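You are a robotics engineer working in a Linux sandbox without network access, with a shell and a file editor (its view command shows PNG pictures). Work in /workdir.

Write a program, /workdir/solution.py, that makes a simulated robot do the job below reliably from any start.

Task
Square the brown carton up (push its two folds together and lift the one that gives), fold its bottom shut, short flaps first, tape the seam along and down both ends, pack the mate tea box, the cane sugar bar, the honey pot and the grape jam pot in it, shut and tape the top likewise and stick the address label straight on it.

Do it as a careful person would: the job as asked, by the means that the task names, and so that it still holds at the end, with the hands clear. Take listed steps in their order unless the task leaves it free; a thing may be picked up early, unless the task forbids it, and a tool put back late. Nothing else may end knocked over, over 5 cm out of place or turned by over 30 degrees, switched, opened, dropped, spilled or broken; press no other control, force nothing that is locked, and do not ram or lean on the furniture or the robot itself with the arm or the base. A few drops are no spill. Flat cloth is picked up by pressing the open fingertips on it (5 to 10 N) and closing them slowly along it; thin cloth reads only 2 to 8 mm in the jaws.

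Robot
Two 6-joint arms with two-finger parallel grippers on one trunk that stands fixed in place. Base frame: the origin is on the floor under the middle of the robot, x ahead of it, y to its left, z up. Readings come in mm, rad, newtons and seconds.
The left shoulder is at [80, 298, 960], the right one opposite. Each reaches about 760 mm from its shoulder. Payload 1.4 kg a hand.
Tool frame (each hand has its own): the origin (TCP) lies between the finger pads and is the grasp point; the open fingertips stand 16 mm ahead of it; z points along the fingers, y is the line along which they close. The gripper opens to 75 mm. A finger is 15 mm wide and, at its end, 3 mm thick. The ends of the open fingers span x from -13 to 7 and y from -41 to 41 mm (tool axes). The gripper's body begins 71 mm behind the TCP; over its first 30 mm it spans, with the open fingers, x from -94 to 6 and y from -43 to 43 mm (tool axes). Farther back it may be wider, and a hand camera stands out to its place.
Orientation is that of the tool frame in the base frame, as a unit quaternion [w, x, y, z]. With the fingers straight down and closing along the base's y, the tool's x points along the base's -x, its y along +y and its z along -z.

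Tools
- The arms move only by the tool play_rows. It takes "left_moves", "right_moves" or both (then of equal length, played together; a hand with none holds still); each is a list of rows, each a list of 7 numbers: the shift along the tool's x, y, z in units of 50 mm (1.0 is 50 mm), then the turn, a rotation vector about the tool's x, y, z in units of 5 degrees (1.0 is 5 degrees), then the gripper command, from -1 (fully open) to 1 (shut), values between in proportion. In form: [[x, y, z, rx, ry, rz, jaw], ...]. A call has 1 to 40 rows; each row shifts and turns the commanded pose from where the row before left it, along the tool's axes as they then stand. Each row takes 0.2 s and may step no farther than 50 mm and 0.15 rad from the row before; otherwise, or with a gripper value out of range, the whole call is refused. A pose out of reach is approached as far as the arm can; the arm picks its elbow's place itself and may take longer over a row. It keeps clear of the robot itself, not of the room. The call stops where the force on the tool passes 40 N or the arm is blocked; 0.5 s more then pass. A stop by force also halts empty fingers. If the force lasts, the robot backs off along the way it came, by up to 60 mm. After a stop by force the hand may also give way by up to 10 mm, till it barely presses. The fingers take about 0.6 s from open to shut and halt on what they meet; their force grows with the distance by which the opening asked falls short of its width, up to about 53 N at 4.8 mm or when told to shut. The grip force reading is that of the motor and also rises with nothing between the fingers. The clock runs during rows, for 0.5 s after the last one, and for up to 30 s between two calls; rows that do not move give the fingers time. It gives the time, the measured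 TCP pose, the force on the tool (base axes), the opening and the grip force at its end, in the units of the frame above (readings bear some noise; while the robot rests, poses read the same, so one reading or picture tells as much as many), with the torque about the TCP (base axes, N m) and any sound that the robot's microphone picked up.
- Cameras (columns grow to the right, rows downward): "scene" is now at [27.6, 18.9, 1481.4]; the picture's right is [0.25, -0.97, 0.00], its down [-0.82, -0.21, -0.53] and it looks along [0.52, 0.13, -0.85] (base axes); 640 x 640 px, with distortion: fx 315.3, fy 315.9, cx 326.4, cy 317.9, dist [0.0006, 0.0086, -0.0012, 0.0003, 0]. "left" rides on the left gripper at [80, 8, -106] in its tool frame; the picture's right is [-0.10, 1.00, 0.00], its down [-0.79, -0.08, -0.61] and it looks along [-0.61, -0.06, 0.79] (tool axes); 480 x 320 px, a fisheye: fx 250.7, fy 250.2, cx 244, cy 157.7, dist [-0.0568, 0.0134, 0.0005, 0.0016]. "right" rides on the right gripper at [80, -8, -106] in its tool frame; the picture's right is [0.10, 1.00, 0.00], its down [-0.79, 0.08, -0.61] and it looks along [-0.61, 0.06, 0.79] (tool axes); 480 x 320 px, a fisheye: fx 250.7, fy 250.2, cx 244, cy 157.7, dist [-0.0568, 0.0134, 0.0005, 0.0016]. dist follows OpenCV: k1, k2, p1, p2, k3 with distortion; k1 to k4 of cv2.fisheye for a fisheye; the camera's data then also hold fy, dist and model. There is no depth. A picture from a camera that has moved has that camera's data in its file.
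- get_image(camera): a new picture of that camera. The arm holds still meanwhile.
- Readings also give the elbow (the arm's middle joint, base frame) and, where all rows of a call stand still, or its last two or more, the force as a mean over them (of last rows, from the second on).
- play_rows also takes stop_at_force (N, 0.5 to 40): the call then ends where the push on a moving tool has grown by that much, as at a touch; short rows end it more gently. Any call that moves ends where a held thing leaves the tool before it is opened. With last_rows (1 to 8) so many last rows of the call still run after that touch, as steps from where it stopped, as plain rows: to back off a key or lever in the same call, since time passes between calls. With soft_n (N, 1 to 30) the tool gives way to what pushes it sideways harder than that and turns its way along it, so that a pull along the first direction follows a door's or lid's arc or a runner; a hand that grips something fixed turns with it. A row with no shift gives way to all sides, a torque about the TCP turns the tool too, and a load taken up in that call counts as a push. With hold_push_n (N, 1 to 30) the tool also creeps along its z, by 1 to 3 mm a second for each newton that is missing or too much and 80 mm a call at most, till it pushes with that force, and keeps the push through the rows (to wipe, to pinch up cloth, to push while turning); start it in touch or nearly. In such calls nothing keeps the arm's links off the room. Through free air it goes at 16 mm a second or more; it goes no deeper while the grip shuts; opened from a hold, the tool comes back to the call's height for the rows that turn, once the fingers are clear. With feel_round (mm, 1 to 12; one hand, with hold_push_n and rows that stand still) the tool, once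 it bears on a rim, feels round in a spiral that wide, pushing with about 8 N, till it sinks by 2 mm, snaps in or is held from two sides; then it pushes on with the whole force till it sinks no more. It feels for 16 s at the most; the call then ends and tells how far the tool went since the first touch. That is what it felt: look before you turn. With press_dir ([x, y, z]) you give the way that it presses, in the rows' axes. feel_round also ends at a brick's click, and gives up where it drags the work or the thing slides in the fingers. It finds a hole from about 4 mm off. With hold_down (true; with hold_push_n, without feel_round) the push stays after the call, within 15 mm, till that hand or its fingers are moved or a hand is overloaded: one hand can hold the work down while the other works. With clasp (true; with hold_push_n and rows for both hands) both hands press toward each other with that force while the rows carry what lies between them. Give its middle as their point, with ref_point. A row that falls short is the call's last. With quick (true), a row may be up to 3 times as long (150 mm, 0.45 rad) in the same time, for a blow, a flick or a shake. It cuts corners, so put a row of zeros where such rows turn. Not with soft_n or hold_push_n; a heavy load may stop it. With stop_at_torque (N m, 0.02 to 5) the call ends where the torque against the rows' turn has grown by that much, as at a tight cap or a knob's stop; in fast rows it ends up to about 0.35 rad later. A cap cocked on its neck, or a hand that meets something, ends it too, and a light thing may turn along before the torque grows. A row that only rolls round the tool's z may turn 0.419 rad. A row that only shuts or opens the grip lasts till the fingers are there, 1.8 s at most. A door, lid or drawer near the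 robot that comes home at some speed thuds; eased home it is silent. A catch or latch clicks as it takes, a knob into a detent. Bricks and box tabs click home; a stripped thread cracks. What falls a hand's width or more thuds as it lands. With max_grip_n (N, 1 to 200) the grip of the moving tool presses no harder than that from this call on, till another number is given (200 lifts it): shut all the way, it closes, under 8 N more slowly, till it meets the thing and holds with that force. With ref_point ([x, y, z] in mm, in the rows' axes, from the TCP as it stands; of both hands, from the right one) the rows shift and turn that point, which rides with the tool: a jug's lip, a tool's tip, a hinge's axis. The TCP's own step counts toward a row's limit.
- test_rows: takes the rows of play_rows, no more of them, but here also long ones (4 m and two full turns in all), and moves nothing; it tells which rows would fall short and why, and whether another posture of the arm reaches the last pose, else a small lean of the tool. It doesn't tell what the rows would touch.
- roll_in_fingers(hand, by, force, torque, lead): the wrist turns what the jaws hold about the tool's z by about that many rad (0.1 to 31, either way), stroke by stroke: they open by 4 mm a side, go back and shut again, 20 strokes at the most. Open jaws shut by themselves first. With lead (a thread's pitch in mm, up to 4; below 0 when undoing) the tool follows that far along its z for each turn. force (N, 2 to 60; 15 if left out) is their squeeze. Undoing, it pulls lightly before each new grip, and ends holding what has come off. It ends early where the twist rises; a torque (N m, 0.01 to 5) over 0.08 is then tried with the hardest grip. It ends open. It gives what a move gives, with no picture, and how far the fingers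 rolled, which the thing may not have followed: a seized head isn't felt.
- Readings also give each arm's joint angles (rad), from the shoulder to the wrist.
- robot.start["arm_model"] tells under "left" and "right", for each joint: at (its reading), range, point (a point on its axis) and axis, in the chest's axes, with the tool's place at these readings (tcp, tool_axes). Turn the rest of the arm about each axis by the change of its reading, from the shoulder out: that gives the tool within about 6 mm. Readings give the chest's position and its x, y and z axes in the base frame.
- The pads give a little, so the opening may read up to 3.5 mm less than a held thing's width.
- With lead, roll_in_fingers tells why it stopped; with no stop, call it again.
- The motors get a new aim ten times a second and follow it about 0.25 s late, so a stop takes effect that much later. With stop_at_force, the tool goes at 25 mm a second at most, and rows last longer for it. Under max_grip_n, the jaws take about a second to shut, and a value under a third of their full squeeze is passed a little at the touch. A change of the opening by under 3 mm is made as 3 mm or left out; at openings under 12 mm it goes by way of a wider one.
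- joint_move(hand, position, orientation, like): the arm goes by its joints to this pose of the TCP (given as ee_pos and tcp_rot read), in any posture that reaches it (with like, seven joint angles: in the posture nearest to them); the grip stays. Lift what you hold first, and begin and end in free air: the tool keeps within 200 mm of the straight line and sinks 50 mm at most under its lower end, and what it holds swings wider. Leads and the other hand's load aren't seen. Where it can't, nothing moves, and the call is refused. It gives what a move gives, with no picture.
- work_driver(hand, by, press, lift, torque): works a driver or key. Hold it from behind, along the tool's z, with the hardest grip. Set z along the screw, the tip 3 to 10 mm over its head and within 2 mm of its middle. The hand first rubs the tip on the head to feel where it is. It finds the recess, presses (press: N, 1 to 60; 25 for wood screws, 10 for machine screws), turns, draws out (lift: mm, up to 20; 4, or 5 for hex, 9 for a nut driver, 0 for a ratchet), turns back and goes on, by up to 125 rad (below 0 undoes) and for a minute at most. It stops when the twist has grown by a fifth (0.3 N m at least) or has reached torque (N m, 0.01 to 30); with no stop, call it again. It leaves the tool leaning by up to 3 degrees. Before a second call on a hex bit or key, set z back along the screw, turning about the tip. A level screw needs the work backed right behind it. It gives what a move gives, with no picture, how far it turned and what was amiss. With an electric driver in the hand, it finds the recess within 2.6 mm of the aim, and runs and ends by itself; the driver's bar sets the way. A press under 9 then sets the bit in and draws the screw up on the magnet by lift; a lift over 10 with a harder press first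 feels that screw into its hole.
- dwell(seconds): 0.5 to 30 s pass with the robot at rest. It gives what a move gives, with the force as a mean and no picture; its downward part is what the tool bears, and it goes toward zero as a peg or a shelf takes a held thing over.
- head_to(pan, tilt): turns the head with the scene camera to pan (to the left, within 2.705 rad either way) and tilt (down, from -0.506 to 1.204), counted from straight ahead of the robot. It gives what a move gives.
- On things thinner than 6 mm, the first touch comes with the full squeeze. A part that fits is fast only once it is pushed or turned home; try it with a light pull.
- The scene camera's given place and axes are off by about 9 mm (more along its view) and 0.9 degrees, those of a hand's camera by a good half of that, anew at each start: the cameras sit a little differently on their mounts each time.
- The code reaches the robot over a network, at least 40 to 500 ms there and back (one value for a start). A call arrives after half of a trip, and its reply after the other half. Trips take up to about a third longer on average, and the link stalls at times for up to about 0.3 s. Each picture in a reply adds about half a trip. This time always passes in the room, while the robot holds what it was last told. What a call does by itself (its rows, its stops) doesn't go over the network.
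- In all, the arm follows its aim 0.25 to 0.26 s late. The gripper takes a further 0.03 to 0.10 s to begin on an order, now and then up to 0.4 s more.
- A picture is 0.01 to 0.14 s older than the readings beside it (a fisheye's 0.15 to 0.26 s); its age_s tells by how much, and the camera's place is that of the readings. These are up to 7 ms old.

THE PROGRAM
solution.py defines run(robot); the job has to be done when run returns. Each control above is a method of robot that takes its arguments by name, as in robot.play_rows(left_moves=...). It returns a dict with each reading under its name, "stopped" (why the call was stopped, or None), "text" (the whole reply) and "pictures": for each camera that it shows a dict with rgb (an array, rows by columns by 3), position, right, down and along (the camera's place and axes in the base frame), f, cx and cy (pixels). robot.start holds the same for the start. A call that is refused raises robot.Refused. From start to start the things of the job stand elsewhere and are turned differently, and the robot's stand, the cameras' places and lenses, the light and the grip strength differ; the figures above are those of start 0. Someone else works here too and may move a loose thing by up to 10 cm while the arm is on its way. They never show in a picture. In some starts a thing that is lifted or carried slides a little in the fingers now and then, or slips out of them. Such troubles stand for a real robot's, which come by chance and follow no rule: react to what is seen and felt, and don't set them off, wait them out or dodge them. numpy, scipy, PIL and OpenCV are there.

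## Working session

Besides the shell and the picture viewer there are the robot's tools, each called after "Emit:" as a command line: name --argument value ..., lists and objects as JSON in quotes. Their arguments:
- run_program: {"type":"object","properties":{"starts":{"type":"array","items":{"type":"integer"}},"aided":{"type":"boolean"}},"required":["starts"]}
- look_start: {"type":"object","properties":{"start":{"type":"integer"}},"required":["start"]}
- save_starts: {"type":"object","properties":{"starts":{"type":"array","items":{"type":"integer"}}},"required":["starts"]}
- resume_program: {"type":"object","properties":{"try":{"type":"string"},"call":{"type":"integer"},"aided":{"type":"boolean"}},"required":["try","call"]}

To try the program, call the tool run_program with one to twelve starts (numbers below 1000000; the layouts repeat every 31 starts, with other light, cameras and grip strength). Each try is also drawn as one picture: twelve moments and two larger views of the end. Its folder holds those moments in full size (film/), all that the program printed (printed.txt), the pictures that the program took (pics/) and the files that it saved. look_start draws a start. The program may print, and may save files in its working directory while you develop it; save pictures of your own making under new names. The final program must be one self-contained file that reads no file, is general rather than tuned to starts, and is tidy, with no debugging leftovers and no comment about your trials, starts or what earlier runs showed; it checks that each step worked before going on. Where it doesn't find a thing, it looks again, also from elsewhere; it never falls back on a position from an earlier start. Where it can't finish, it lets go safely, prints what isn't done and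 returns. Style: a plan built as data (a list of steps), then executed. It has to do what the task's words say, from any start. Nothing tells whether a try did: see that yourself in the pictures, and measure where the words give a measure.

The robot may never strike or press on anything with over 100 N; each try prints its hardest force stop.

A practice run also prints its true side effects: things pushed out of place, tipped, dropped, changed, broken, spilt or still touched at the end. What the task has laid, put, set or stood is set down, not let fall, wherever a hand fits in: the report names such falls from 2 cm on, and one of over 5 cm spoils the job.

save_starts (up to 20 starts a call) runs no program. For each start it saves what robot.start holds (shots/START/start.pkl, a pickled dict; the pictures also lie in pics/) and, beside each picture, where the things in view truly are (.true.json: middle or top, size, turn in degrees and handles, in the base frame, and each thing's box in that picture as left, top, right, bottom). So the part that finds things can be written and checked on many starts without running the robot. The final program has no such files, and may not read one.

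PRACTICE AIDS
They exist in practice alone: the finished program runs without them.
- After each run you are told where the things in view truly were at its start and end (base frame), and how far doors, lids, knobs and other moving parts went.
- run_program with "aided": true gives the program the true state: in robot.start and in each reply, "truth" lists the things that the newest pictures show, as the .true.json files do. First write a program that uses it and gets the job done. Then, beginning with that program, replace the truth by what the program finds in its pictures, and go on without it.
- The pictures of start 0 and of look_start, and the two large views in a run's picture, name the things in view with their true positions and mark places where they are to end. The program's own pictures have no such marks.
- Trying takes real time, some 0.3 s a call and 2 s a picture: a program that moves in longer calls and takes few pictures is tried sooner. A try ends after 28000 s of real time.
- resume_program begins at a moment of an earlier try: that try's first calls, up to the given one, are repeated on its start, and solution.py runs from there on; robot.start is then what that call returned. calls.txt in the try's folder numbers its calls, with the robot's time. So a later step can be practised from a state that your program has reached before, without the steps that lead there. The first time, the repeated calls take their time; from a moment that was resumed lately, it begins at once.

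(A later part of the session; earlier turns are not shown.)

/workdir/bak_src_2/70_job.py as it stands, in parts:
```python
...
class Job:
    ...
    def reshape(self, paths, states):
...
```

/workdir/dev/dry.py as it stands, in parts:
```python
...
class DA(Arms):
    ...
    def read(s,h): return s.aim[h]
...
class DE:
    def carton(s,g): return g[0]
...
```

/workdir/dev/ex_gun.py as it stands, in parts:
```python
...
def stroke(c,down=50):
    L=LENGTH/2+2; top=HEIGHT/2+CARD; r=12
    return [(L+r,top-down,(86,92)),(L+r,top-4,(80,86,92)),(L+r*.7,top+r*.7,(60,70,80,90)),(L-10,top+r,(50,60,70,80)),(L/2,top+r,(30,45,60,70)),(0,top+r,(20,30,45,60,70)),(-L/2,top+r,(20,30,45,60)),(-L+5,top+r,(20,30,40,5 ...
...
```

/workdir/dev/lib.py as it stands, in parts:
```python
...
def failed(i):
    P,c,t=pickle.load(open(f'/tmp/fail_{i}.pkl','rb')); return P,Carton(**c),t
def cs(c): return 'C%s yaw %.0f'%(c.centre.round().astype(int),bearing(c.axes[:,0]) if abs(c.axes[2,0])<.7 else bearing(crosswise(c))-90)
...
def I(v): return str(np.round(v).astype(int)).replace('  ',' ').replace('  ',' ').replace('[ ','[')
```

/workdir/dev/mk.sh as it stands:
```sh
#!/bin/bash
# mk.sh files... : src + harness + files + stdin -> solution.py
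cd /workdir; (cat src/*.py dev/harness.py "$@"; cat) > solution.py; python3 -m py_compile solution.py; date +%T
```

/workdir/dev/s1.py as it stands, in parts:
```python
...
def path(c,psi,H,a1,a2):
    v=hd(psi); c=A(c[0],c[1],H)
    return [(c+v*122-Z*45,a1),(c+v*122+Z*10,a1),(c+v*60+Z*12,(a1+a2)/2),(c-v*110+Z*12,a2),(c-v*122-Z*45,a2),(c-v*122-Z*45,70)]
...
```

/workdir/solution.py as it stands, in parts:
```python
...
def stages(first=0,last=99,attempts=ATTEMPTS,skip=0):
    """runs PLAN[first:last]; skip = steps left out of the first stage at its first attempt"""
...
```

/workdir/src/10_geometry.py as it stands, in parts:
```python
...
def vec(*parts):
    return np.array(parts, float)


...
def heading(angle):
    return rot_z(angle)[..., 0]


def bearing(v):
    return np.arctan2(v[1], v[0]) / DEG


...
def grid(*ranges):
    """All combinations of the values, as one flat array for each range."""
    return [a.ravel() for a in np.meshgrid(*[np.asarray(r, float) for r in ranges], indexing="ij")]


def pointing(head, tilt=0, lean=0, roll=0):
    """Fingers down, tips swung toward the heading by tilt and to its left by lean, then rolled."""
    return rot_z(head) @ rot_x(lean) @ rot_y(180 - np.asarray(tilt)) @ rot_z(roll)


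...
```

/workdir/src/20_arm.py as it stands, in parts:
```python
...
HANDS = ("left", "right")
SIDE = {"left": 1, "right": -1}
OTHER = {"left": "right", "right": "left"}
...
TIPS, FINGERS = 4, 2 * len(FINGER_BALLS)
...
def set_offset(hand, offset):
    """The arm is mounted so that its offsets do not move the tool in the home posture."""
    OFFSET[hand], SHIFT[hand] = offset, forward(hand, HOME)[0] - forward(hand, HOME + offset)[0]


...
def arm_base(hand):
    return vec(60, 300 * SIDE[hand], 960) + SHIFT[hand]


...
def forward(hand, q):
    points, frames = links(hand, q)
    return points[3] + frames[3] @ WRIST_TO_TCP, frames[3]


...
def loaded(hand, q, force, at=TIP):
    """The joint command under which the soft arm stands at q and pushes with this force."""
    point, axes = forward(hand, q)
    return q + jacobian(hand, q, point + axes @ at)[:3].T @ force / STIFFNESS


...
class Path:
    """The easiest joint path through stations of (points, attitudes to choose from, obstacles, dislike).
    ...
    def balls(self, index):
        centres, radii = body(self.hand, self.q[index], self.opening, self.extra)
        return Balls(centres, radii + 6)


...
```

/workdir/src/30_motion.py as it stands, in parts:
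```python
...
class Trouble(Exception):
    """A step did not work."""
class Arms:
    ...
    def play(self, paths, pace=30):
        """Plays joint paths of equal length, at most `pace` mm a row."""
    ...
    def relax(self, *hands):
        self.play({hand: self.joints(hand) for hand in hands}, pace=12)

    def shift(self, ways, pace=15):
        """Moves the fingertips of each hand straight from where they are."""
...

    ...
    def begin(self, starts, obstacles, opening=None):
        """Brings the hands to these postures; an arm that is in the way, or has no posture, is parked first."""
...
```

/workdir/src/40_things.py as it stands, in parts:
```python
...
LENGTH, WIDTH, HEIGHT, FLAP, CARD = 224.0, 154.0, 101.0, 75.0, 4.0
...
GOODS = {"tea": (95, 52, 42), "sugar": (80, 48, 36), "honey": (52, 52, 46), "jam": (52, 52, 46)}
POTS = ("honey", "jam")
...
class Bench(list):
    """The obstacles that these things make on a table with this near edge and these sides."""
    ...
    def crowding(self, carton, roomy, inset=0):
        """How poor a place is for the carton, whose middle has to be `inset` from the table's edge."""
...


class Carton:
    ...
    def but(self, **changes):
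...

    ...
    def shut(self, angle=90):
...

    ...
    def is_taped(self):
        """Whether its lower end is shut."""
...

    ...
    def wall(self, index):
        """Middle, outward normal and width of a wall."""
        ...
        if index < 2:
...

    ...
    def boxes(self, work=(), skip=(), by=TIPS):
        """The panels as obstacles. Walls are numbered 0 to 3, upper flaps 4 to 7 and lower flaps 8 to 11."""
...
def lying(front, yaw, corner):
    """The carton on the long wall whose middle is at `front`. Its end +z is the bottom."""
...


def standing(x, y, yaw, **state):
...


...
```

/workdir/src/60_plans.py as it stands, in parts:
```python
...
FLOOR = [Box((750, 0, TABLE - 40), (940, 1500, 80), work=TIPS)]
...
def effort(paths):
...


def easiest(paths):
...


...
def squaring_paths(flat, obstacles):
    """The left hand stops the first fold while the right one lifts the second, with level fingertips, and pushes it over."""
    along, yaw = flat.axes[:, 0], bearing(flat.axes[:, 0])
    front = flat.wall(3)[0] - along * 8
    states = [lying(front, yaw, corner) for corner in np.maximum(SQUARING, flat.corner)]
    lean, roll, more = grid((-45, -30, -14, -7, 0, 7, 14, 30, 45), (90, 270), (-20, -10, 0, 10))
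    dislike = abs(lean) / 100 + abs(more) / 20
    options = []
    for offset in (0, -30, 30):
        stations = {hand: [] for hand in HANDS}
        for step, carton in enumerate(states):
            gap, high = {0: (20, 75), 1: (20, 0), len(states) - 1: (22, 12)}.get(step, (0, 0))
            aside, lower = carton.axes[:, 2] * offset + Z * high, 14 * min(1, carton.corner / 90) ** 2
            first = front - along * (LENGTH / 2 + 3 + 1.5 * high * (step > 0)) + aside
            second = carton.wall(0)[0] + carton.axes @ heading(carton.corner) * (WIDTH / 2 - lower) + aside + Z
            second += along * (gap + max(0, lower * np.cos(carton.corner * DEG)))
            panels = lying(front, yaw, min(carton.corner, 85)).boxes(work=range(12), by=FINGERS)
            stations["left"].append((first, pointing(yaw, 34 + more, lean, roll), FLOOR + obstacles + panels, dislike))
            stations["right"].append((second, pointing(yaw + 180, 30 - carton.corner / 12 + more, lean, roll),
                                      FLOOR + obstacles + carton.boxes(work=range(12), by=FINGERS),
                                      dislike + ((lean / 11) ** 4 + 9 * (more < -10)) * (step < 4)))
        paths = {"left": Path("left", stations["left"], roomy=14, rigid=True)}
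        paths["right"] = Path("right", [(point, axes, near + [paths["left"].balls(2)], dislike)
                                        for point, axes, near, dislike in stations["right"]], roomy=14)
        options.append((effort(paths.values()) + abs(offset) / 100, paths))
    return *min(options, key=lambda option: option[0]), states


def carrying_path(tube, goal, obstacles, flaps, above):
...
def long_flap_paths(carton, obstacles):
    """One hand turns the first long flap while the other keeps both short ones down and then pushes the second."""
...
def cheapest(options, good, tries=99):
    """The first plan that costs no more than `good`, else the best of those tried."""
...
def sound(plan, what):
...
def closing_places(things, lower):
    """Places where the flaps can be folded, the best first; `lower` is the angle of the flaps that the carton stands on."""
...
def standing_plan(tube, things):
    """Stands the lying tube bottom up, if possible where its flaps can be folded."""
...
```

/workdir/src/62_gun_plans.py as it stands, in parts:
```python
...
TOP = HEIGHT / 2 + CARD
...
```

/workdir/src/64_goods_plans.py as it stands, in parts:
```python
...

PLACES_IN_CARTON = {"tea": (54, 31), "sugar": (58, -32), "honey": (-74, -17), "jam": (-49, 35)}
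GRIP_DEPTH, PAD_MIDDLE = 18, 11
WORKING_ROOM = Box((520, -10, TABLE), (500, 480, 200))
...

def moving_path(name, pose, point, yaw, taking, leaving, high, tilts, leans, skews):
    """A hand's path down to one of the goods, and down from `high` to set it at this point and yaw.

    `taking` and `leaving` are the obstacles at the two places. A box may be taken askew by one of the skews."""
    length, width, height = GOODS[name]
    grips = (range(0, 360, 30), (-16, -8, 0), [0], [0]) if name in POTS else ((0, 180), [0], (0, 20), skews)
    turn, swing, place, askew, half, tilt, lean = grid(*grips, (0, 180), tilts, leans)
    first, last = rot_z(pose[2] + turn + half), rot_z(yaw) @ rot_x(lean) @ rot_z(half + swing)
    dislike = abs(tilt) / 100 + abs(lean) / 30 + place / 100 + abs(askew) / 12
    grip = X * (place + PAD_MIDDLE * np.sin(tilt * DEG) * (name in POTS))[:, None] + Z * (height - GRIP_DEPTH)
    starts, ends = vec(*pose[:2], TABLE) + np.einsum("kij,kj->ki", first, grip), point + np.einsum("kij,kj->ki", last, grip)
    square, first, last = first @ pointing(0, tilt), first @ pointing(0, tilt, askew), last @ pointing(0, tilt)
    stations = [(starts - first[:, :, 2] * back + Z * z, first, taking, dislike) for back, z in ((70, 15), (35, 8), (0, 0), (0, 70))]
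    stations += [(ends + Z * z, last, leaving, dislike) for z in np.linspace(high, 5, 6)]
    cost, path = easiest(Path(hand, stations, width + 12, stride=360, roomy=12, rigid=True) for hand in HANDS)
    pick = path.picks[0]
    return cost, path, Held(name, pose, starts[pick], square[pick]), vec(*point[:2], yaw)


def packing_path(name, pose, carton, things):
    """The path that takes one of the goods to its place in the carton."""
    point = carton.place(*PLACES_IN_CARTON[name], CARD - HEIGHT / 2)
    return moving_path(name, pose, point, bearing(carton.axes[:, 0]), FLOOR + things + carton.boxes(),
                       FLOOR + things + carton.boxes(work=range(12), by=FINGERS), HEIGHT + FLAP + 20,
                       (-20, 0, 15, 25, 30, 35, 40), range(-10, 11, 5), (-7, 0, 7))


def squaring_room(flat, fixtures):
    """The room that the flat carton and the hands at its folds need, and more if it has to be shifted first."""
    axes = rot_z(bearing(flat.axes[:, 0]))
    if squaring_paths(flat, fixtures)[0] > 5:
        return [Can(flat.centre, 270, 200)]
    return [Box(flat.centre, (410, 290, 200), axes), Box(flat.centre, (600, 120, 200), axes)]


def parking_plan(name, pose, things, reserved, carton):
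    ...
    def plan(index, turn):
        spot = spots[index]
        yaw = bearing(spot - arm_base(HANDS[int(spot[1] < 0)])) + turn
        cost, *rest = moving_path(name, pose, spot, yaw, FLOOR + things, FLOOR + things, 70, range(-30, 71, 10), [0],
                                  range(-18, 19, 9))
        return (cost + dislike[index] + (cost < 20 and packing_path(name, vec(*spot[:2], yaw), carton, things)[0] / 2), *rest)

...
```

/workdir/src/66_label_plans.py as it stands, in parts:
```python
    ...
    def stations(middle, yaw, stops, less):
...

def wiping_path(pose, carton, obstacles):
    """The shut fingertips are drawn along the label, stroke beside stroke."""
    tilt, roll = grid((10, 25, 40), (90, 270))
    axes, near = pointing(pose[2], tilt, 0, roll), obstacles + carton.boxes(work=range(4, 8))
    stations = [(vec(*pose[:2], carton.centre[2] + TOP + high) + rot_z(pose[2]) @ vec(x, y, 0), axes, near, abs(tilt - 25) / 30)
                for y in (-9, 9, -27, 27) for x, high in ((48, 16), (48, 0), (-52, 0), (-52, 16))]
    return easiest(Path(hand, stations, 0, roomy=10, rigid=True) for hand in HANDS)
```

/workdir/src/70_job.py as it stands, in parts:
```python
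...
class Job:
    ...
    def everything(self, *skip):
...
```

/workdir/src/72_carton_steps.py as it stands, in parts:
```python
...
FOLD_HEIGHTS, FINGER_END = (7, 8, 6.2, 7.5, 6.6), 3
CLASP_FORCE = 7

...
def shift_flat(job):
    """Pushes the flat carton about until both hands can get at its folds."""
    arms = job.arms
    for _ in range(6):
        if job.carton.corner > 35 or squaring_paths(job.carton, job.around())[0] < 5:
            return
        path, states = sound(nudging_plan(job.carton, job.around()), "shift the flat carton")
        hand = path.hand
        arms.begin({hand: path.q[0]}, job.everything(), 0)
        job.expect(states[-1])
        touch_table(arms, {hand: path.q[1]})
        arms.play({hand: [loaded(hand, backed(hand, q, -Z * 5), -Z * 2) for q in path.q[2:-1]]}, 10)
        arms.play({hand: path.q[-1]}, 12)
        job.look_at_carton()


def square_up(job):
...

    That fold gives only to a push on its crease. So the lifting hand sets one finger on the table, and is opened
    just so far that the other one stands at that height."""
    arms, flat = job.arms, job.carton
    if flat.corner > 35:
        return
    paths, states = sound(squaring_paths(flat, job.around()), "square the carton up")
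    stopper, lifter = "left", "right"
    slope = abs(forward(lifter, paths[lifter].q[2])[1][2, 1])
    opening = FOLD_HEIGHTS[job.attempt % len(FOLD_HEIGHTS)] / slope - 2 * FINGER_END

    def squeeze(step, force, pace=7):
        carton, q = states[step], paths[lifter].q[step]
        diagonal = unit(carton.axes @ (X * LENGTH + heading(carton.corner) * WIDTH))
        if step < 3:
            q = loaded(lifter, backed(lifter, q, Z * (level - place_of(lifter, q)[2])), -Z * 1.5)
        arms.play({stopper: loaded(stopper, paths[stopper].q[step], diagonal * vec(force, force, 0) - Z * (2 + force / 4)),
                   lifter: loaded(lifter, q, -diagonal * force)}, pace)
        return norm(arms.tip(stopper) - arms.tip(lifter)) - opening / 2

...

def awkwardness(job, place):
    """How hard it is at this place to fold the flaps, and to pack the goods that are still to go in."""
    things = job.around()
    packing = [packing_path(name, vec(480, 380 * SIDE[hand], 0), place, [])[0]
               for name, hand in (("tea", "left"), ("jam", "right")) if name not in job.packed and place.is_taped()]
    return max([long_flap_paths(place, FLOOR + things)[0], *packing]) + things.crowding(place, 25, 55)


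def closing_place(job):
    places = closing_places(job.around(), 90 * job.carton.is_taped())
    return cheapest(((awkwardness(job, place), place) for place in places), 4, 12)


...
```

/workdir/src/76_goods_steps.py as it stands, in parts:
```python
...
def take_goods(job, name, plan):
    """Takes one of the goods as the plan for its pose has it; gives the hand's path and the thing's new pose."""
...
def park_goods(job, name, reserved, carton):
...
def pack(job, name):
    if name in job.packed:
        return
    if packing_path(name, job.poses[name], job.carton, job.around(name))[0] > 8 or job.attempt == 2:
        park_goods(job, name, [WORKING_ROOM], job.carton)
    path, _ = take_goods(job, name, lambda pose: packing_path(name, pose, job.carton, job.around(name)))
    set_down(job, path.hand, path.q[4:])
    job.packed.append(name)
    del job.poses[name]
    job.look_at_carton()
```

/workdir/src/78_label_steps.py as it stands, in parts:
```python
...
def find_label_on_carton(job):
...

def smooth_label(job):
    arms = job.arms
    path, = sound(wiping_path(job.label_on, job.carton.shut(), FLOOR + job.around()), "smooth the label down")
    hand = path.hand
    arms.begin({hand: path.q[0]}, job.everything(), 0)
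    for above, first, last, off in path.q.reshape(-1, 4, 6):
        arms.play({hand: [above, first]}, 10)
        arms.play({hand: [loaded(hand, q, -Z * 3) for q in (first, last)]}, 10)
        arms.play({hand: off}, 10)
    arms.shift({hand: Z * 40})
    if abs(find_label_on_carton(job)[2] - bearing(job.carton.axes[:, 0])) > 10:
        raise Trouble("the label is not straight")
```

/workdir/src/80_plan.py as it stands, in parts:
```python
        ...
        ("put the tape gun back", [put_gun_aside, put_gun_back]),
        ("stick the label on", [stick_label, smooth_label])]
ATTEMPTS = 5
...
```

```bash
cd /workdir; cp -r src bak_src_6; python3 - <<'EOF'
import re
def sub(f,a,b,n=1):
    s=open(f).read(); assert s.count(a)>=1,(f,a); open(f,'w').write(s.replace(a,b) if n==0 else s.replace(a,b,n))
f='src/64_goods_plans.py'
sub(f,'''PLACES_IN_CARTON = {"tea": (54, 31), "sugar": (58, -32), "honey": (-74, -17), "jam": (-49, 35)}
''','''PLACES_IN_CARTON = {"tea": (54, 31), "sugar": (58, -32), "honey": (-75, -26), "jam": (-40, 35)}
SPARE_PLACES = {"tea": (46, 27), "sugar": (52, -38), "honey": (-66, -22), "jam": (-30, 39)}
''')
sub(f,'''def moving_path(name, pose, point, yaw, taking, leaving, high, tilts, leans, skews):
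    """A hand's path down to one of the goods, and down from `high` to set it at this point and yaw.
''','''def moving_path(name, pose, point, yaw, taking, leaving, above, tilts, leans, skews):
    """A hand's path down to one of the goods, and down from the point `above` to set it at this point and yaw.
''')
sub(f,'''    stations += [(ends + Z * z, last, leaving, dislike) for z in np.linspace(high, 5, 6)]
''','''    stations += [(ends + (above - point) * vec(aside, aside, part) + Z * 5, last, leaving, dislike)
                 for aside, part in zip((1, 0.65, 0.3, 0, 0, 0), np.linspace(1, 0, 6))]
''')
sub(f,'''def packing_path(name, pose, carton, things):
    """The path that takes one of the goods to its place in the carton."""
    point = carton.place(*PLACES_IN_CARTON[name], CARD - HEIGHT / 2)
    return moving_path(name, pose, point, bearing(carton.axes[:, 0]), FLOOR + things + carton.boxes(),
                       FLOOR + things + carton.boxes(work=range(12), by=FINGERS), HEIGHT + FLAP + 20,
                       (-20, 0, 15, 25, 30, 35, 40), range(-10, 11, 5), (-7, 0, 7))
''','''def packing_path(name, pose, carton, things, places=PLACES_IN_CARTON):
    """The path that takes one of the goods in through the middle of the carton's mouth and down to its place."""
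    place, around = vec(*places[name]), FLOOR + things
    return moving_path(name, pose, carton.place(*place, CARD - HEIGHT / 2), bearing(carton.axes[:, 0]), around + carton.boxes(),
                       around + carton.boxes(work=range(12), by=FINGERS), carton.place(*place / 4, HEIGHT / 2 + FLAP + 20),
                       (-20, 0, 15, 25, 30, 35, 40), range(-10, 11, 5), (-7, 0, 7))
''')
sub(f,'''FLOOR + things, FLOOR + things, 70, range(-30, 71, 10), [0],
                                  range(-18, 19, 9))''','''FLOOR + things, FLOOR + things, spot + Z * 65,
                                  range(-30, 71, 10), [0], range(-18, 19, 9))''')
EOF
cd dev; OMP_NUM_THREADS=1 python3 - <<'EOF'
from lib import *
for h in HANDS: set_offset(h,np.zeros(6))
ys=range(80,-121,-20)
print('y   ',' '.join('%3d'%y for y in ys))
for yaw in (-76,):
  for name,h in (('tea','left'),('sugar','left'),('honey','right'),('jam','right')):
   for pl in (PLACES_IN_CARTON,SPARE_PLACES):
    print(name,yaw,pl[name])
    for x in (510,490,470,450,430):
        print(x,' ',' '.join('%3.0f'%min(99,packing_path(name,vec(480,380*SIDE[h],10*SIDE[h]),standing(x,y,yaw,lower=[90]*4),[],pl)[0]) for y in ys))
EOF
```

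```text
y     80  60  40  20   0 -20 -40 -60 -80 -100 -120
tea -76 (54, 31)
510     1   1   1   1   1   3   3  45  91  99  99
490     2   2   1   1   1   1   2   3  45  46  99
470     2   2   2   2   1   1   1   1   3   4  46
450     2   2   2   2   2   1   1   1   1   3   4
430     2   2   2   2   2   2   2   1   1   1   3
tea -76 (46, 27)
510     1   2   1   2   3   3  34  35  58  99  99
490     1   1   1   2   1   2   3  34  34  57  99
470     1   1   1   1   1   1   2   3   4  34  57
450     3   3   1   1   1   1   2   2   3   4  34
430     3   3   3   1   1   1   1   1   2   3   4
sugar -76 (58, -32)
510     2   3   3   3  32  32  45  48  48  50  99
490     2   1   1   2   3   3  32  44  45  47  50
470     1   1   1   1   1   2   3   3  32  45  47
450     1   1   1   1   2   1   1   3   3  32  45
430     1   1   1   1   1   1   1   1   2   3  32
sugar -76 (52, -38)
510     4   4  28  28  50  55  55  56  57  58  84
490     2   2   4   4  28  28  40  55  56  57  58
470     1   1   1   2   4   4  28  28  55  46  57
450     1   1   1   1   1   2   4  28  28  40  46
430     1   1   1   1   1   1   1   2   4  28  40
honey -76 (-75, -26)
510    70  51  51  47  42  44  39  36  30  30  30
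490    51  47  42  39  36  30  29  29  29  29  29
470    42  41  36  30  29   2   2   2   2   2   2
450    39  30  29   2   2   2   2   2   2   2   2
430    30   2   2   2   2   2   2   2   2   2   2
honey -76 (-66, -22)
510    63  47  46  47  37  44  34  32   4   4   4
490    46  47  37  34  32   4   4   3   3   3   3
470    37  44  32   4   3   2   3   2   2   2   2
450    34   4   3   2   1   1   1   1   1   1   1
430     4   2   2   1   1   1   1   1   1   1   1
jam -76 (-40, 35)
510    60  47  40   5  27  27  27  28   3   2   2
490    47  40  35  28   5  29  27   2   2   2   2
470    40  28  28  28   5   2   2   2   2   2   2
450    28  28  28  28   2   2   2   2   2   2   2
430    28  28  28   2   2   2   2   2   2   2   2
jam -76 (-30, 39)
510    64  59  55  28  28  28  29   4   2   2   2
490    58  54  47  28  29  28   3   2   2   2   2
470    54  28  28  28  28   2   2   2   2   2   2
450    28  28  28  28   2   2   2   2   2   2   2
430    28  28  28   2   2   2   2   2   2   2   2
```

```bash
cd /workdir/dev; cat > /tmp/t.py <<'EOF'
import sys; sys.path.insert(0,'/workdir/dev')
from lib import *
from multiprocessing import Pool
for h in HANDS: set_offset(h,np.zeros(6))
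def pp(name,pose,carton,place,k):
    place=vec(*place)
    return moving_path(name, pose, carton.place(*place, CARD - HEIGHT / 2), bearing(carton.axes[:, 0]), FLOOR + carton.boxes(),
                       FLOOR + carton.boxes(work=range(12), by=FINGERS), carton.place(*place *k, HEIGHT / 2 + FLAP + 20),
                       (-20, 0, 15, 25, 30, 35, 40), range(-10, 11, 5), (-7, 0, 7))[0]
def f(a):
    name,place,k=a; h='right' if name in POTS else 'left'; s=SIDE[h]; o=[]
    for x in (500,470):
        ok=[y for y in range(-100,81,10) if pp(name,vec(480,380*s,10*s),standing(x,y,-76,lower=[90]*4),place,vec(*k))<8]
        o.append((min(ok) if s>0 else max(ok)) if ok else None)
    return a,o
jobs=[('honey',p,k) for p in ((-74,-17),(-76,-22),(-78,-26)) for k in ((1,1),(.6,1),(.6,0),(.3,0))]+[('jam',p,k) for p in ((-49,35),(-44,35),(-40,33),(-72,36)) for k in ((1,1),(.6,1),(.6,.6),(.3,1))]+[('sugar',p,k) for p in ((58,-32),(62,-30)) for k in ((.5,1),(.5,.3),(.25,1),(.25,.25))]
with Pool(2) as P:
    for a,o in P.imap(f,jobs): print(a,o,flush=True)
EOF
time OMP_NUM_THREADS=1 python3 /tmp/t.py
```

```text
('honey', (-74, -17), (1, 1)) [-30, 20]
('honey', (-74, -17), (0.6, 1)) [-10, 40]
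('honey', (-74, -17), (0.6, 0)) [-60, 10]
('honey', (-74, -17), (0.3, 0)) [-60, 20]
('honey', (-76, -22), (1, 1)) [-20, 30]
('honey', (-76, -22), (0.6, 1)) [-10, 50]
('honey', (-76, -22), (0.6, 0)) [-70, 0]
('honey', (-76, -22), (0.3, 0)) [-60, 20]
('honey', (-78, -26), (1, 1)) [-60, 0]
('honey', (-78, -26), (0.6, 1)) [-50, 20]
('honey', (-78, -26), (0.6, 0)) [None, -40]
('honey', (-78, -26), (0.3, 0)) [None, -30]
('jam', (-49, 35), (1, 1)) [-50, 0]
('jam', (-49, 35), (0.6, 1)) [-40, 10]
('jam', (-49, 35), (0.6, 0.6)) [0, 40]
('jam', (-49, 35), (0.3, 1)) [-30, 20]
('jam', (-44, 35), (1, 1)) [-70, -10]
('jam', (-44, 35), (0.6, 1)) [-70, -10]
('jam', (-44, 35), (0.6, 0.6)) [0, 10]
('jam', (-44, 35), (0.3, 1)) [-60, -10]
('jam', (-40, 33), (1, 1)) [-70, 0]
('jam', (-40, 33), (0.6, 1)) [-20, 0]
('jam', (-40, 33), (0.6, 0.6)) [10, 0]
('jam', (-40, 33), (0.3, 1)) [-20, 0]
('jam', (-72, 36), (1, 1)) [0, 40]
('jam', (-72, 36), (0.6, 1)) [10, 60]
('jam', (-72, 36), (0.6, 0.6)) [40, 80]
('jam', (-72, 36), (0.3, 1)) [30, 70]
('sugar', (58, -32), (0.5, 1)) [-20, -70]
('sugar', (58, -32), (0.5, 0.3)) [10, -40]
('sugar', (58, -32), (0.25, 1)) [-40, -80]
('sugar', (58, -32), (0.25, 0.25)) [-10, -60]
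('sugar', (62, -30), (0.5, 1)) [-20, -60]
('sugar', (62, -30), (0.5, 0.3)) [20, -40]
('sugar', (62, -30), (0.25, 1)) [-40, -80]
('sugar', (62, -30), (0.25, 0.25)) [0, -60]
real	1m22.682s
user	2m42.806s
sys	0m0.130s
```

```bash
cd /workdir; python3 - <<'EOF'
def sub(f,a,b,n=1):
    s=open(f).read(); assert s.count(a)>=1,(f,a); open(f,'w').write(s.replace(a,b) if n==0 else s.replace(a,b,n))
f='src/64_goods_plans.py'
sub(f,'''PLACES_IN_CARTON = {"tea": (54, 31), "sugar": (58, -32), "honey": (-75, -26), "jam": (-40, 35)}
SPARE_PLACES = {"tea": (46, 27), "sugar": (52, -38), "honey": (-66, -22), "jam": (-30, 39)}
''','''# For each of the goods: where it enters the carton's mouth, its place inside, and another in case that is taken.
STOWAGE = {"tea": ((14, 10), (54, 31), (48, 28)), "sugar": ((14, -32), (58, -32), (58, -37)),
           "honey": ((-45, -22), (-77, -22), (-70, -20)), "jam": ((-29, 21), (-47, 36), (-38, 38))}
''')
sub(f,'''def packing_path(name, pose, carton, things, places=PLACES_IN_CARTON):
    """The path that takes one of the goods in through the middle of the carton's mouth and down to its place."""
    place, around = vec(*places[name]), FLOOR + things
    return moving_path(name, pose, carton.place(*place, CARD - HEIGHT / 2), bearing(carton.axes[:, 0]), around + carton.boxes(),
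                       around + carton.boxes(work=range(12), by=FINGERS), carton.place(*place / 4, HEIGHT / 2 + FLAP + 20),
                       (-20, 0, 15, 25, 30, 35, 40), range(-10, 11, 5), (-7, 0, 7))
''','''def packing_path(name, pose, carton, things, spare=False):
    """The path that takes one of the goods to its place in the carton."""
    above = carton.place(*STOWAGE[name][0], HEIGHT / 2 + FLAP + 20)
    point = carton.place(*STOWAGE[name][1 + spare], CARD - HEIGHT / 2)
    return moving_path(name, pose, point, bearing(carton.axes[:, 0]), FLOOR + things + carton.boxes(),
                       FLOOR + things + carton.boxes(work=range(12), by=FINGERS), above,
                       (-20, 0, 15, 25, 30, 35, 40), range(-10, 11, 5), (-7, 0, 7))
''')
f='src/76_goods_steps.py'
sub(f,'''    if packing_path(name, job.poses[name], job.carton, job.around(name))[0] > 8 or job.attempt == 2:
        park_goods(job, name, [WORKING_ROOM], job.carton)
    path, _ = take_goods(job, name, lambda pose: packing_path(name, pose, job.carton, job.around(name)))
''','''    if packing_path(name, job.poses[name], job.carton, job.around(name))[0] > 8 or job.attempt == 3:
        park_goods(job, name, [WORKING_ROOM], job.carton)
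    path, _ = take_goods(job, name, lambda pose: packing_path(name, pose, job.carton, job.around(name), job.attempt in (2, 4)))
''')
f='src/72_carton_steps.py'
sub(f,'CLASP_FORCE = 7','CLASP_FORCE = 6.5')
sub(f,'''def awkwardness(job, place):
    """How hard it is at this place to fold the flaps, and to pack the goods that are still to go in."""
    things = job.around()
    packing = [packing_path(name, vec(480, 380 * SIDE[hand], 0), place, [])[0]
               for name, hand in (("tea", "left"), ("jam", "right")) if name not in job.packed and place.is_taped()]
    return max([long_flap_paths(place, FLOOR + things)[0], *packing]) + things.crowding(place, 25, 55)


def closing_place(job):
    places = closing_places(job.around(), 90 * job.carton.is_taped())
    return cheapest(((awkwardness(job, place), place) for place in places), 4, 12)
''','''def awkwardness(job, place, slack=0):
    """How hard it is to fold the flaps and to pack the goods that are still to go in, here or `slack` farther from the arm."""
    def packing(name, hand):
        farther = place.but(centre=place.centre + heading(bearing(place.centre - arm_base(hand))) * slack)
        return packing_path(name, vec(480, 380 * SIDE[hand], 0), farther, [])[0]

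    things = job.around()
    efforts = [packing(name, HANDS[name in POTS]) for name in GOODS if name not in job.packed and place.is_taped()]
    return max([long_flap_paths(place, FLOOR + things)[0], *efforts]) + things.crowding(place, 25, 55)


def closing_place(job):
    places = closing_places(job.around(), 90 * job.carton.is_taped())
    return cheapest(((awkwardness(job, place) + awkwardness(job, place, 14) / 10, place) for place in places), 4.5, 14)
''')
# squaring
sub(f,'''    slope = abs(forward(lifter, paths[lifter].q[2])[1][2, 1])
    opening = FOLD_HEIGHTS[job.attempt % len(FOLD_HEIGHTS)] / slope - 2 * FINGER_END
''','''    lean, slope, _ = np.abs(forward(lifter, paths[lifter].q[2])[1][2])
    opening = (FOLD_HEIGHTS[job.attempt % len(FOLD_HEIGHTS)] - 4 * lean) / slope - 2 * FINGER_END
''')
sub(f,'- Z * (2 + force / 4)),','- Z * (4 + force / 4)),')
f='src/60_plans.py'
sub(f,'''    lean, roll, more = grid((-45, -30, -14, -7, 0, 7, 14, 30, 45), (90, 270), (-20, -10, 0, 10))
    dislike = abs(lean) / 100 + abs(more) / 20
''','''    lean, roll, more, swing = grid((-45, -30, -14, -7, 0, 7, 14, 30, 45), (90, 270), (-20, -10, 0, 10), (-18, 0, 18))
    dislike = abs(lean) / 100 + abs(more) / 20 + abs(swing) / 30
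''')
sub(f,'''            stations["left"].append((first, pointing(yaw, 34 + more, lean, roll), FLOOR + obstacles + panels, dislike))
            stations["right"].append((second, pointing(yaw + 180, 30 - carton.corner / 12 + more, lean, roll),
                                      FLOOR + obstacles + carton.boxes(work=range(12), by=FINGERS),
                                      dislike + ((lean / 11) ** 4 + 9 * (more < -10)) * (step < 4)))
        paths = {"left": Path("left", stations["left"], roomy=14, rigid=True)}
        paths["right"] = Path("right", [(point, axes, near + [paths["left"].balls(2)], dislike)
                                        for point, axes, near, dislike in stations["right"]], roomy=14)
        options.append((effort(paths.values()) + abs(offset) / 100, paths))
''','''            stations["left"].append((first, pointing(yaw, 34 + more, lean, roll), FLOOR + obstacles + panels, dislike))
            stations["right"].append((second, pointing(yaw + 180 + swing, 30 - carton.corner / 12 + more, lean, roll),
                                      FLOOR + obstacles + carton.boxes(work=range(12), by=FINGERS),
                                      dislike + ((lean / 11) ** 4 + 9 * (more < -10)) * (step < 4)))
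        stop = Path("left", stations["left"], roomy=14, rigid=True)
        lift = [(point, axes, near + [stop.balls(2)], dislike) for point, axes, near, dislike in stations["right"]]
        level = Path("right", lift[:4], roomy=14, rigid=True).picks[0]
        lift[:4] = [(point, axes[level], near, dislike[level]) for point, axes, near, dislike in lift[:4]]
        paths = {"left": stop, "right": Path("right", lift, roomy=14)}
        options.append((effort(paths.values()) + abs(offset) / 100, paths))
''')
# wiping
f='src/66_label_plans.py'
sub(f,'''def wiping_path(pose, carton, obstacles):
    """The shut fingertips are drawn along the label, stroke beside stroke."""
''','''def wiping_paths(pose, carton, obstacles):
    """The shut fingertips of one hand are drawn along the label, stroke beside stroke, while the other holds the carton down."""
''')
sub(f,'''    return easiest(Path(hand, stations, 0, roomy=10, rigid=True) for hand in HANDS)
''','''    head, tilt, roll, x, y = grid(range(0, 360, 45), (10, 25, 40), range(0, 360, 90), (-90, -45, 0, 45, 90), (-55, 55))
    spots, axes, options = carton.place(x, y, TOP + 2), pointing(head, tilt, 0, roll), []
    for hand in HANDS:
        wipe = Path(hand, stations, 0, roomy=10, rigid=True)
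        clear = near + [wipe.balls(step) for step in (9, 10, 13, 14)]
        hold = Path(OTHER[hand], [(spots + Z * high, axes, clear, tilt / 60) for high in (45, 0)], 0, roomy=25, rigid=True)
        options.append((effort([wipe, hold]), wipe, hold))
    return cheapest(options, 0)
''')
f='src/78_label_steps.py'
s=open(f).read(); s=s[:s.index('def smooth_label')]+'''def smooth_label(job):
    arms = job.arms
    wipe, hold = sound(wiping_paths(job.label_on, job.carton.shut(), FLOOR + job.around()), "smooth the label down")
    hand, helper = wipe.hand, hold.hand
    arms.begin({hand: wipe.q[0], helper: hold.q[0]}, job.everything(), 0)
    arms.play({helper: [hold.q[1], loaded(helper, hold.q[1], -Z * 9)]}, 8)
    for above, first, last, off in wipe.q.reshape(-1, 4, 6):
        arms.play({hand: [above, first]}, 10)
        arms.play({hand: [loaded(hand, q, -Z * 2.5) for q in (first, last)]}, 10)
        arms.play({hand: off}, 10)
    arms.relax(helper)
    arms.shift({hand: Z * 40, helper: Z * 50})


def check_label(job):
    if abs(find_label_on_carton(job)[2] - bearing(job.carton.axes[:, 0])) > 10:
        raise Trouble("the label is not straight")
'''
open(f,'w').write(s)
sub('src/80_plan.py','''        ("stick the label on", [stick_label, smooth_label])]''','''        ("stick the label on", [stick_label, smooth_label]),
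        ("make sure that the label is straight", [check_label])]''')
EOF
grep -n "PLACES_IN\|wiping_path" src/*.py dev/*.py | head; cd dev; time OMP_NUM_THREADS=1 V=1 python3 dry.py 2 28 9 17 13 20
```

```text
src/66_label_plans.py:31:def wiping_paths(pose, carton, obstacles):
src/78_label_steps.py:46:    wipe, hold = sound(wiping_paths(job.label_on, job.carton.shut(), FLOOR + job.around()), "smooth the label down")
dev/t8.py:8:    w=wiping_path(vec(*c.place(0,28,0)[:2],bearing(c.axes[:,0])),c,FLOOR+B)
 2 n411 t41 turntapeg:1 taketapeg:0 movehone:1 movehone:1 movehone:1 movejam:1 movejam:1 movejam:1 squa:3 stancartu:2 foldflap:1 truecartu:3 foldshorf:4 foldlongf:1 tapecart:4 slidcart:1 taketapeg:0 tapeseam:4 tapeseam:4 turncarto:2 setcarton:1 movetea:2 movetea:2 movetea:2 movesuga:2 movesuga:2 movesuga:2 movehone:1 movehone:1 movehone:1 movejam:1 movejam:1 movejam:1 foldshorf:2 foldlongf:1 tapecart:4 slidcart:1 taketapeg:0 tapeseam:4 tapeseam:4 taketapeg:0 sticlabeo:6 ROUTE(stick_label l -4 -4 49) smoolabed:2
28 n427 t40 turntapeg:1 taketapeg:0 movetea:2 movetea:2 movetea:2 movehone:1 movehone:1 movehone:1 movejam:4 movejam:4 movejam:4 squa:1 stancartu:1 foldflap:1 truecartu:5 foldshorf:4 foldlongf:1 tapecart:5 slidcart:1 taketapeg:0 tapeseam:5 tapeseam:5 turncarto:2 setcarton:1 movetea:3 movetea:3 movetea:3 movesuga:4 movesuga:4 movesuga:4 movehone:4 movehone:4 movehone:4 movejam:2 movejam:2 movejam:2 foldshorf:2 foldlongf:1 tapecart:4 slidcart:1 taketapeg:0 tapeseam:4 tapeseam:4 taketapeg:0 sticlabeo:4 smoolabed:3
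 9 n426 t41 turntapeg:1 taketapeg:0 movetea:2 movetea:2 movetea:2 movehone:1 movehone:1 movehone:1 movejam:2 movejam:2 movejam:2 squa:1 stancartu:2 foldflap:1 truecartu:5 foldshorf:4 foldlongf:1 tapecart:5 slidcart:1 taketapeg:0 tapeseam:5 tapeseam:5 turncarto:2 setcarton:1 movetea:3 movetea:3 movetea:3 movesuga:4 movesuga:4 movesuga:4 movehone:4 movehone:4 movehone:4 movejam:2 movejam:2 movejam:2 foldshorf:2 foldlongf:1 tapecart:4 slidcart:1 taketapeg:0 tapeseam:4 tapeseam:4 taketapeg:1 sticlabeo:4 smoolabed:3
17 n426 t42 turntapeg:1 taketapeg:0 movetea:2 movetea:2 movetea:2 movehone:1 movehone:1 movehone:1 movejam:2 movejam:2 movejam:2 squa:1 stancartu:1 foldflap:1 truecartu:3 foldshorf:4 foldlongf:1 tapecart:4 slidcart:1 taketapeg:0 tapeseam:4 tapeseam:4 turncarto:2 setcarton:1 movetea:1 movetea:1 movetea:1 movesuga:2 movesuga:2 movesuga:2 movehone:1 movehone:1 movehone:1 movejam:1 movejam:1 movejam:1 foldshorf:2 foldlongf:1 tapecart:4 slidcart:1 taketapeg:0 tapeseam:4 tapeseam:4 taketapeg:0 sticlabeo:2 smoolabed:2
13 n61 t13 turntapeg:1 taketapeg:0 movehone:1 movehone:1 movehone:1 movejam:2 movejam:2 movejam:2 shifflatc:1 shifflatc:1 shifflatc:1 squa:3 stancartu:29 FAIL stand_bottom_up there is no room or reach to stand the carton up
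20 n411 t39 turntapeg:1 taketapeg:0 movetea:3 movetea:3 movetea:3 movejam:1 movejam:1 movejam:1 squa:1 stancartu:2 foldflap:1 truecartu:3 foldshorf:4 foldlongf:1 tapecart:4 slidcart:1 taketapeg:0 tapeseam:4 tapeseam:4 turncarto:2 setcarton:1 movetea:1 movetea:1 movetea:1 movesuga:2 movesuga:2 movesuga:2 movehone:1 movehone:1 movehone:1 movejam:1 movejam:1 movejam:1 foldshorf:2 foldlongf:1 tapecart:4 slidcart:1 taketapeg:0 tapeseam:4 tapeseam:4 taketapeg:1 sticlabeo:2 smoolabed:2
real	2m3.081s
user	3m31.536s
sys	0m3.046s
```

```bash
cd /workdir/dev; cat > /tmp/t.py <<'EOF'
import sys; sys.path.insert(0,'/workdir/dev')
from lib import *
from multiprocessing import Pool
for h in HANDS: set_offset(h,np.zeros(6))
P,c,t=failed(13); B=Bench(P,*t); print(cs(c),c.corner,{k:I(v) for k,v in P.items()},t, I(c.wall(3)[0]))
print(standing_plan(c,B)[0],standing_plan(c,Bench({'leaflet':vec(1500,0,0)},*t))[0])
def f(a):
    x,yaw=a; E=Bench({'leaflet':vec(1500,0,0)},300,-640,640)
    return '%d %d '%a+' '.join('%3.0f/%-3.0f'%(min(99,squaring_paths(fl,E)[0]),min(99,standing_plan(lying(fl.wall(3)[0],yaw,50),E)[0])) for y in (100,50,0,-50,-100) for fl in [lying(vec(x,y,0)-heading(yaw)*WIDTH/2,yaw,2)])
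with Pool(2) as p:
    for o in p.imap(f,[(x,yaw) for yaw in (-60,-82,-105,-125) for x in (560,500,440)]): print(o,flush=True)
EOF
time OMP_NUM_THREADS=1 python3 /tmp/t.py
```

```text
C[367 -44 801] yaw -60 50 {'tea': '[384 538 137]', 'sugar': '[446 395 134]', 'honey': '[480 -375 -10]', 'jam': '[580 -375 -8]', 'label': '[405 239 -22]', 'gun': '[520 -500 40]', 'leaflet': '[744 88 -8]'} (250, np.float64(-610.0), np.float64(670.0)) [342 -2 742]
29.00666851915036 4.476804498754026
560 -60  21/1    21/1    20/1    20/1    21/1  
500 -60  19/2    20/1     3/1     3/1     6/1  
440 -60   2/2     2/2     2/2     2/2     1/2  
560 -82   1/2     1/1     1/1     1/1     1/1  
500 -82   1/2     1/2     1/1     1/1     1/1  
440 -82   1/3     0/2     0/2     0/2     0/2  
560 -105   3/1     2/1     3/1     2/1     2/1  
500 -105   1/2     1/2     1/2     1/1     1/1  
440 -105   1/3     1/3     0/3     0/2     1/3  
560 -125  43/1    43/1    43/2    43/1    43/1  
500 -125   6/1     6/1     5/2     5/1     5/1  
440 -125   2/3     2/3     2/2     2/1     2/1  
real	0m32.396s
user	0m56.792s
sys	0m0.253s
```

```bash
cd /workdir; python3 - <<'EOF'
def sub(f,a,b,n=1):
    s=open(f).read(); assert s.count(a)>=1,(f,a); open(f,'w').write(s.replace(a,b) if n==0 else s.replace(a,b,n))
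f='src/72_carton_steps.py'
sub(f,'''    """Pushes the flat carton about until both hands can get at its folds."""
    arms = job.arms
    for _ in range(6):
        if job.carton.corner > 35 or squaring_paths(job.carton, job.around())[0] < 5:
            return
''','''    """Pushes the flat carton about until there is room to open it and stand it up."""
    arms = job.arms
    for _ in range(6):
        if job.carton.corner > 35 or lies_well(job.carton, job.around()):
            return
''')
f='src/60_plans.py'
s=open(f).read()+'''

def lies_well(flat, things):
    cost, _, states = squaring_paths(flat, things)
    return cost < 5 and standing_plan(states[-1], things)[0] < 6
'''
open(f,'w').write(s)
sub('src/64_goods_plans.py','''    if squaring_paths(flat, fixtures)[0] > 5:''','''    if not lies_well(flat, fixtures):''')
EOF
cd dev; time OMP_NUM_THREADS=1 python3 dry.py
```

```text
 0 n411 t35 
 1 n411 t34 
 2 n411 t35 sticlabeo:6 ROUTE(stick_label l -4 -4 49)
 3 n418 t35 
 4 n431 t41 
 5 n396 t34 
 6 n426 t34 
 7 n411 t34 
 8 n421 t42 truecartu:6
 9 n426 t36 
10 n396 t35 
11 n426 t38 
12 n426 t33 
13 n436 t37 sticlabeo:6
14 n426 t32 
15 n411 t32 
16 n396 t32 
17 n426 t33 
18 n411 t33 
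19 n426 t33 
20 n411 t31 
21 n427 t31 
22 n432 t31 
23 n426 t30 
24 n411 t28 
25 n426 t29 
26 n426 t30 
27 n426 t29 
28 n427 t31 
29 n411 t35 truecartu:6
30 n411 t37 
real	8m53.959s
user	16m53.113s
sys	0m17.040s
```

```bash
cd /workdir; cat dev/_w.py; dev/mk.sh <<'EOF'
def main(a): stages()
EOF
python3 -c "import ast;ast.parse(open('/workdir/solution.py').read())"; wc solution.py
```

```text
_play=Arms.play
def _p(self,paths,pace=30):
    _play(self,paths,pace)
    names=[f.name for f in traceback.extract_stack()[-4:]]
    if 'clasp' in names and SPY.T:
        pic('scene'); c=like(true_carton(),JOB.carton) if not hasattr(JOB,'_c') else like(true_carton(),thaw(JOB._c)); JOB._c=freeze(c); o=''
        for h in HANDS:
            p,R=self.pose(h); pad=max((TIP+Y*37.5*s for s in (1,-1)),key=lambda a:abs((p+R@a-c.centre)@c.axes[:,1]))
            o+=' %s%s z%d M%s'%(h[0],I((p+R@pad-c.centre)@c.axes),(p+R@pad)[2],I(np.array(self.reply[h+'_ft_force'])))
        log('#%d clasp'%SPY.n,I(c.centre),'ang %.0f'%(np.arccos(-c.axes[2,2])/DEG),'y',I(c.axes[:,1]*57.3),'low %.0f'%(c.outline()[:,2].min()-742),o)
    if 'squeeze' in names or ('touch_table' in names and 'square_up' in names):
        c=JOB.carton; R=rot_z(bearing(c.axes[:,0])); o=c.wall(3)[0]*vec(1,1,0)+Z*TABLE; A=self.pose('right')[1]
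        log('#%d sq'%SPY.n,*[((self.tip(h)-o)@R).round(1) for h in HANDS],'F',I(self.push('right')@R),'w%.1f'%self.opening('right'),'sl %.2f ln %.2f'%(abs(A[2,1]),A[2,0]))
Arms.play=_p
19:58:07
  2687  16836 134886 solution.py
```

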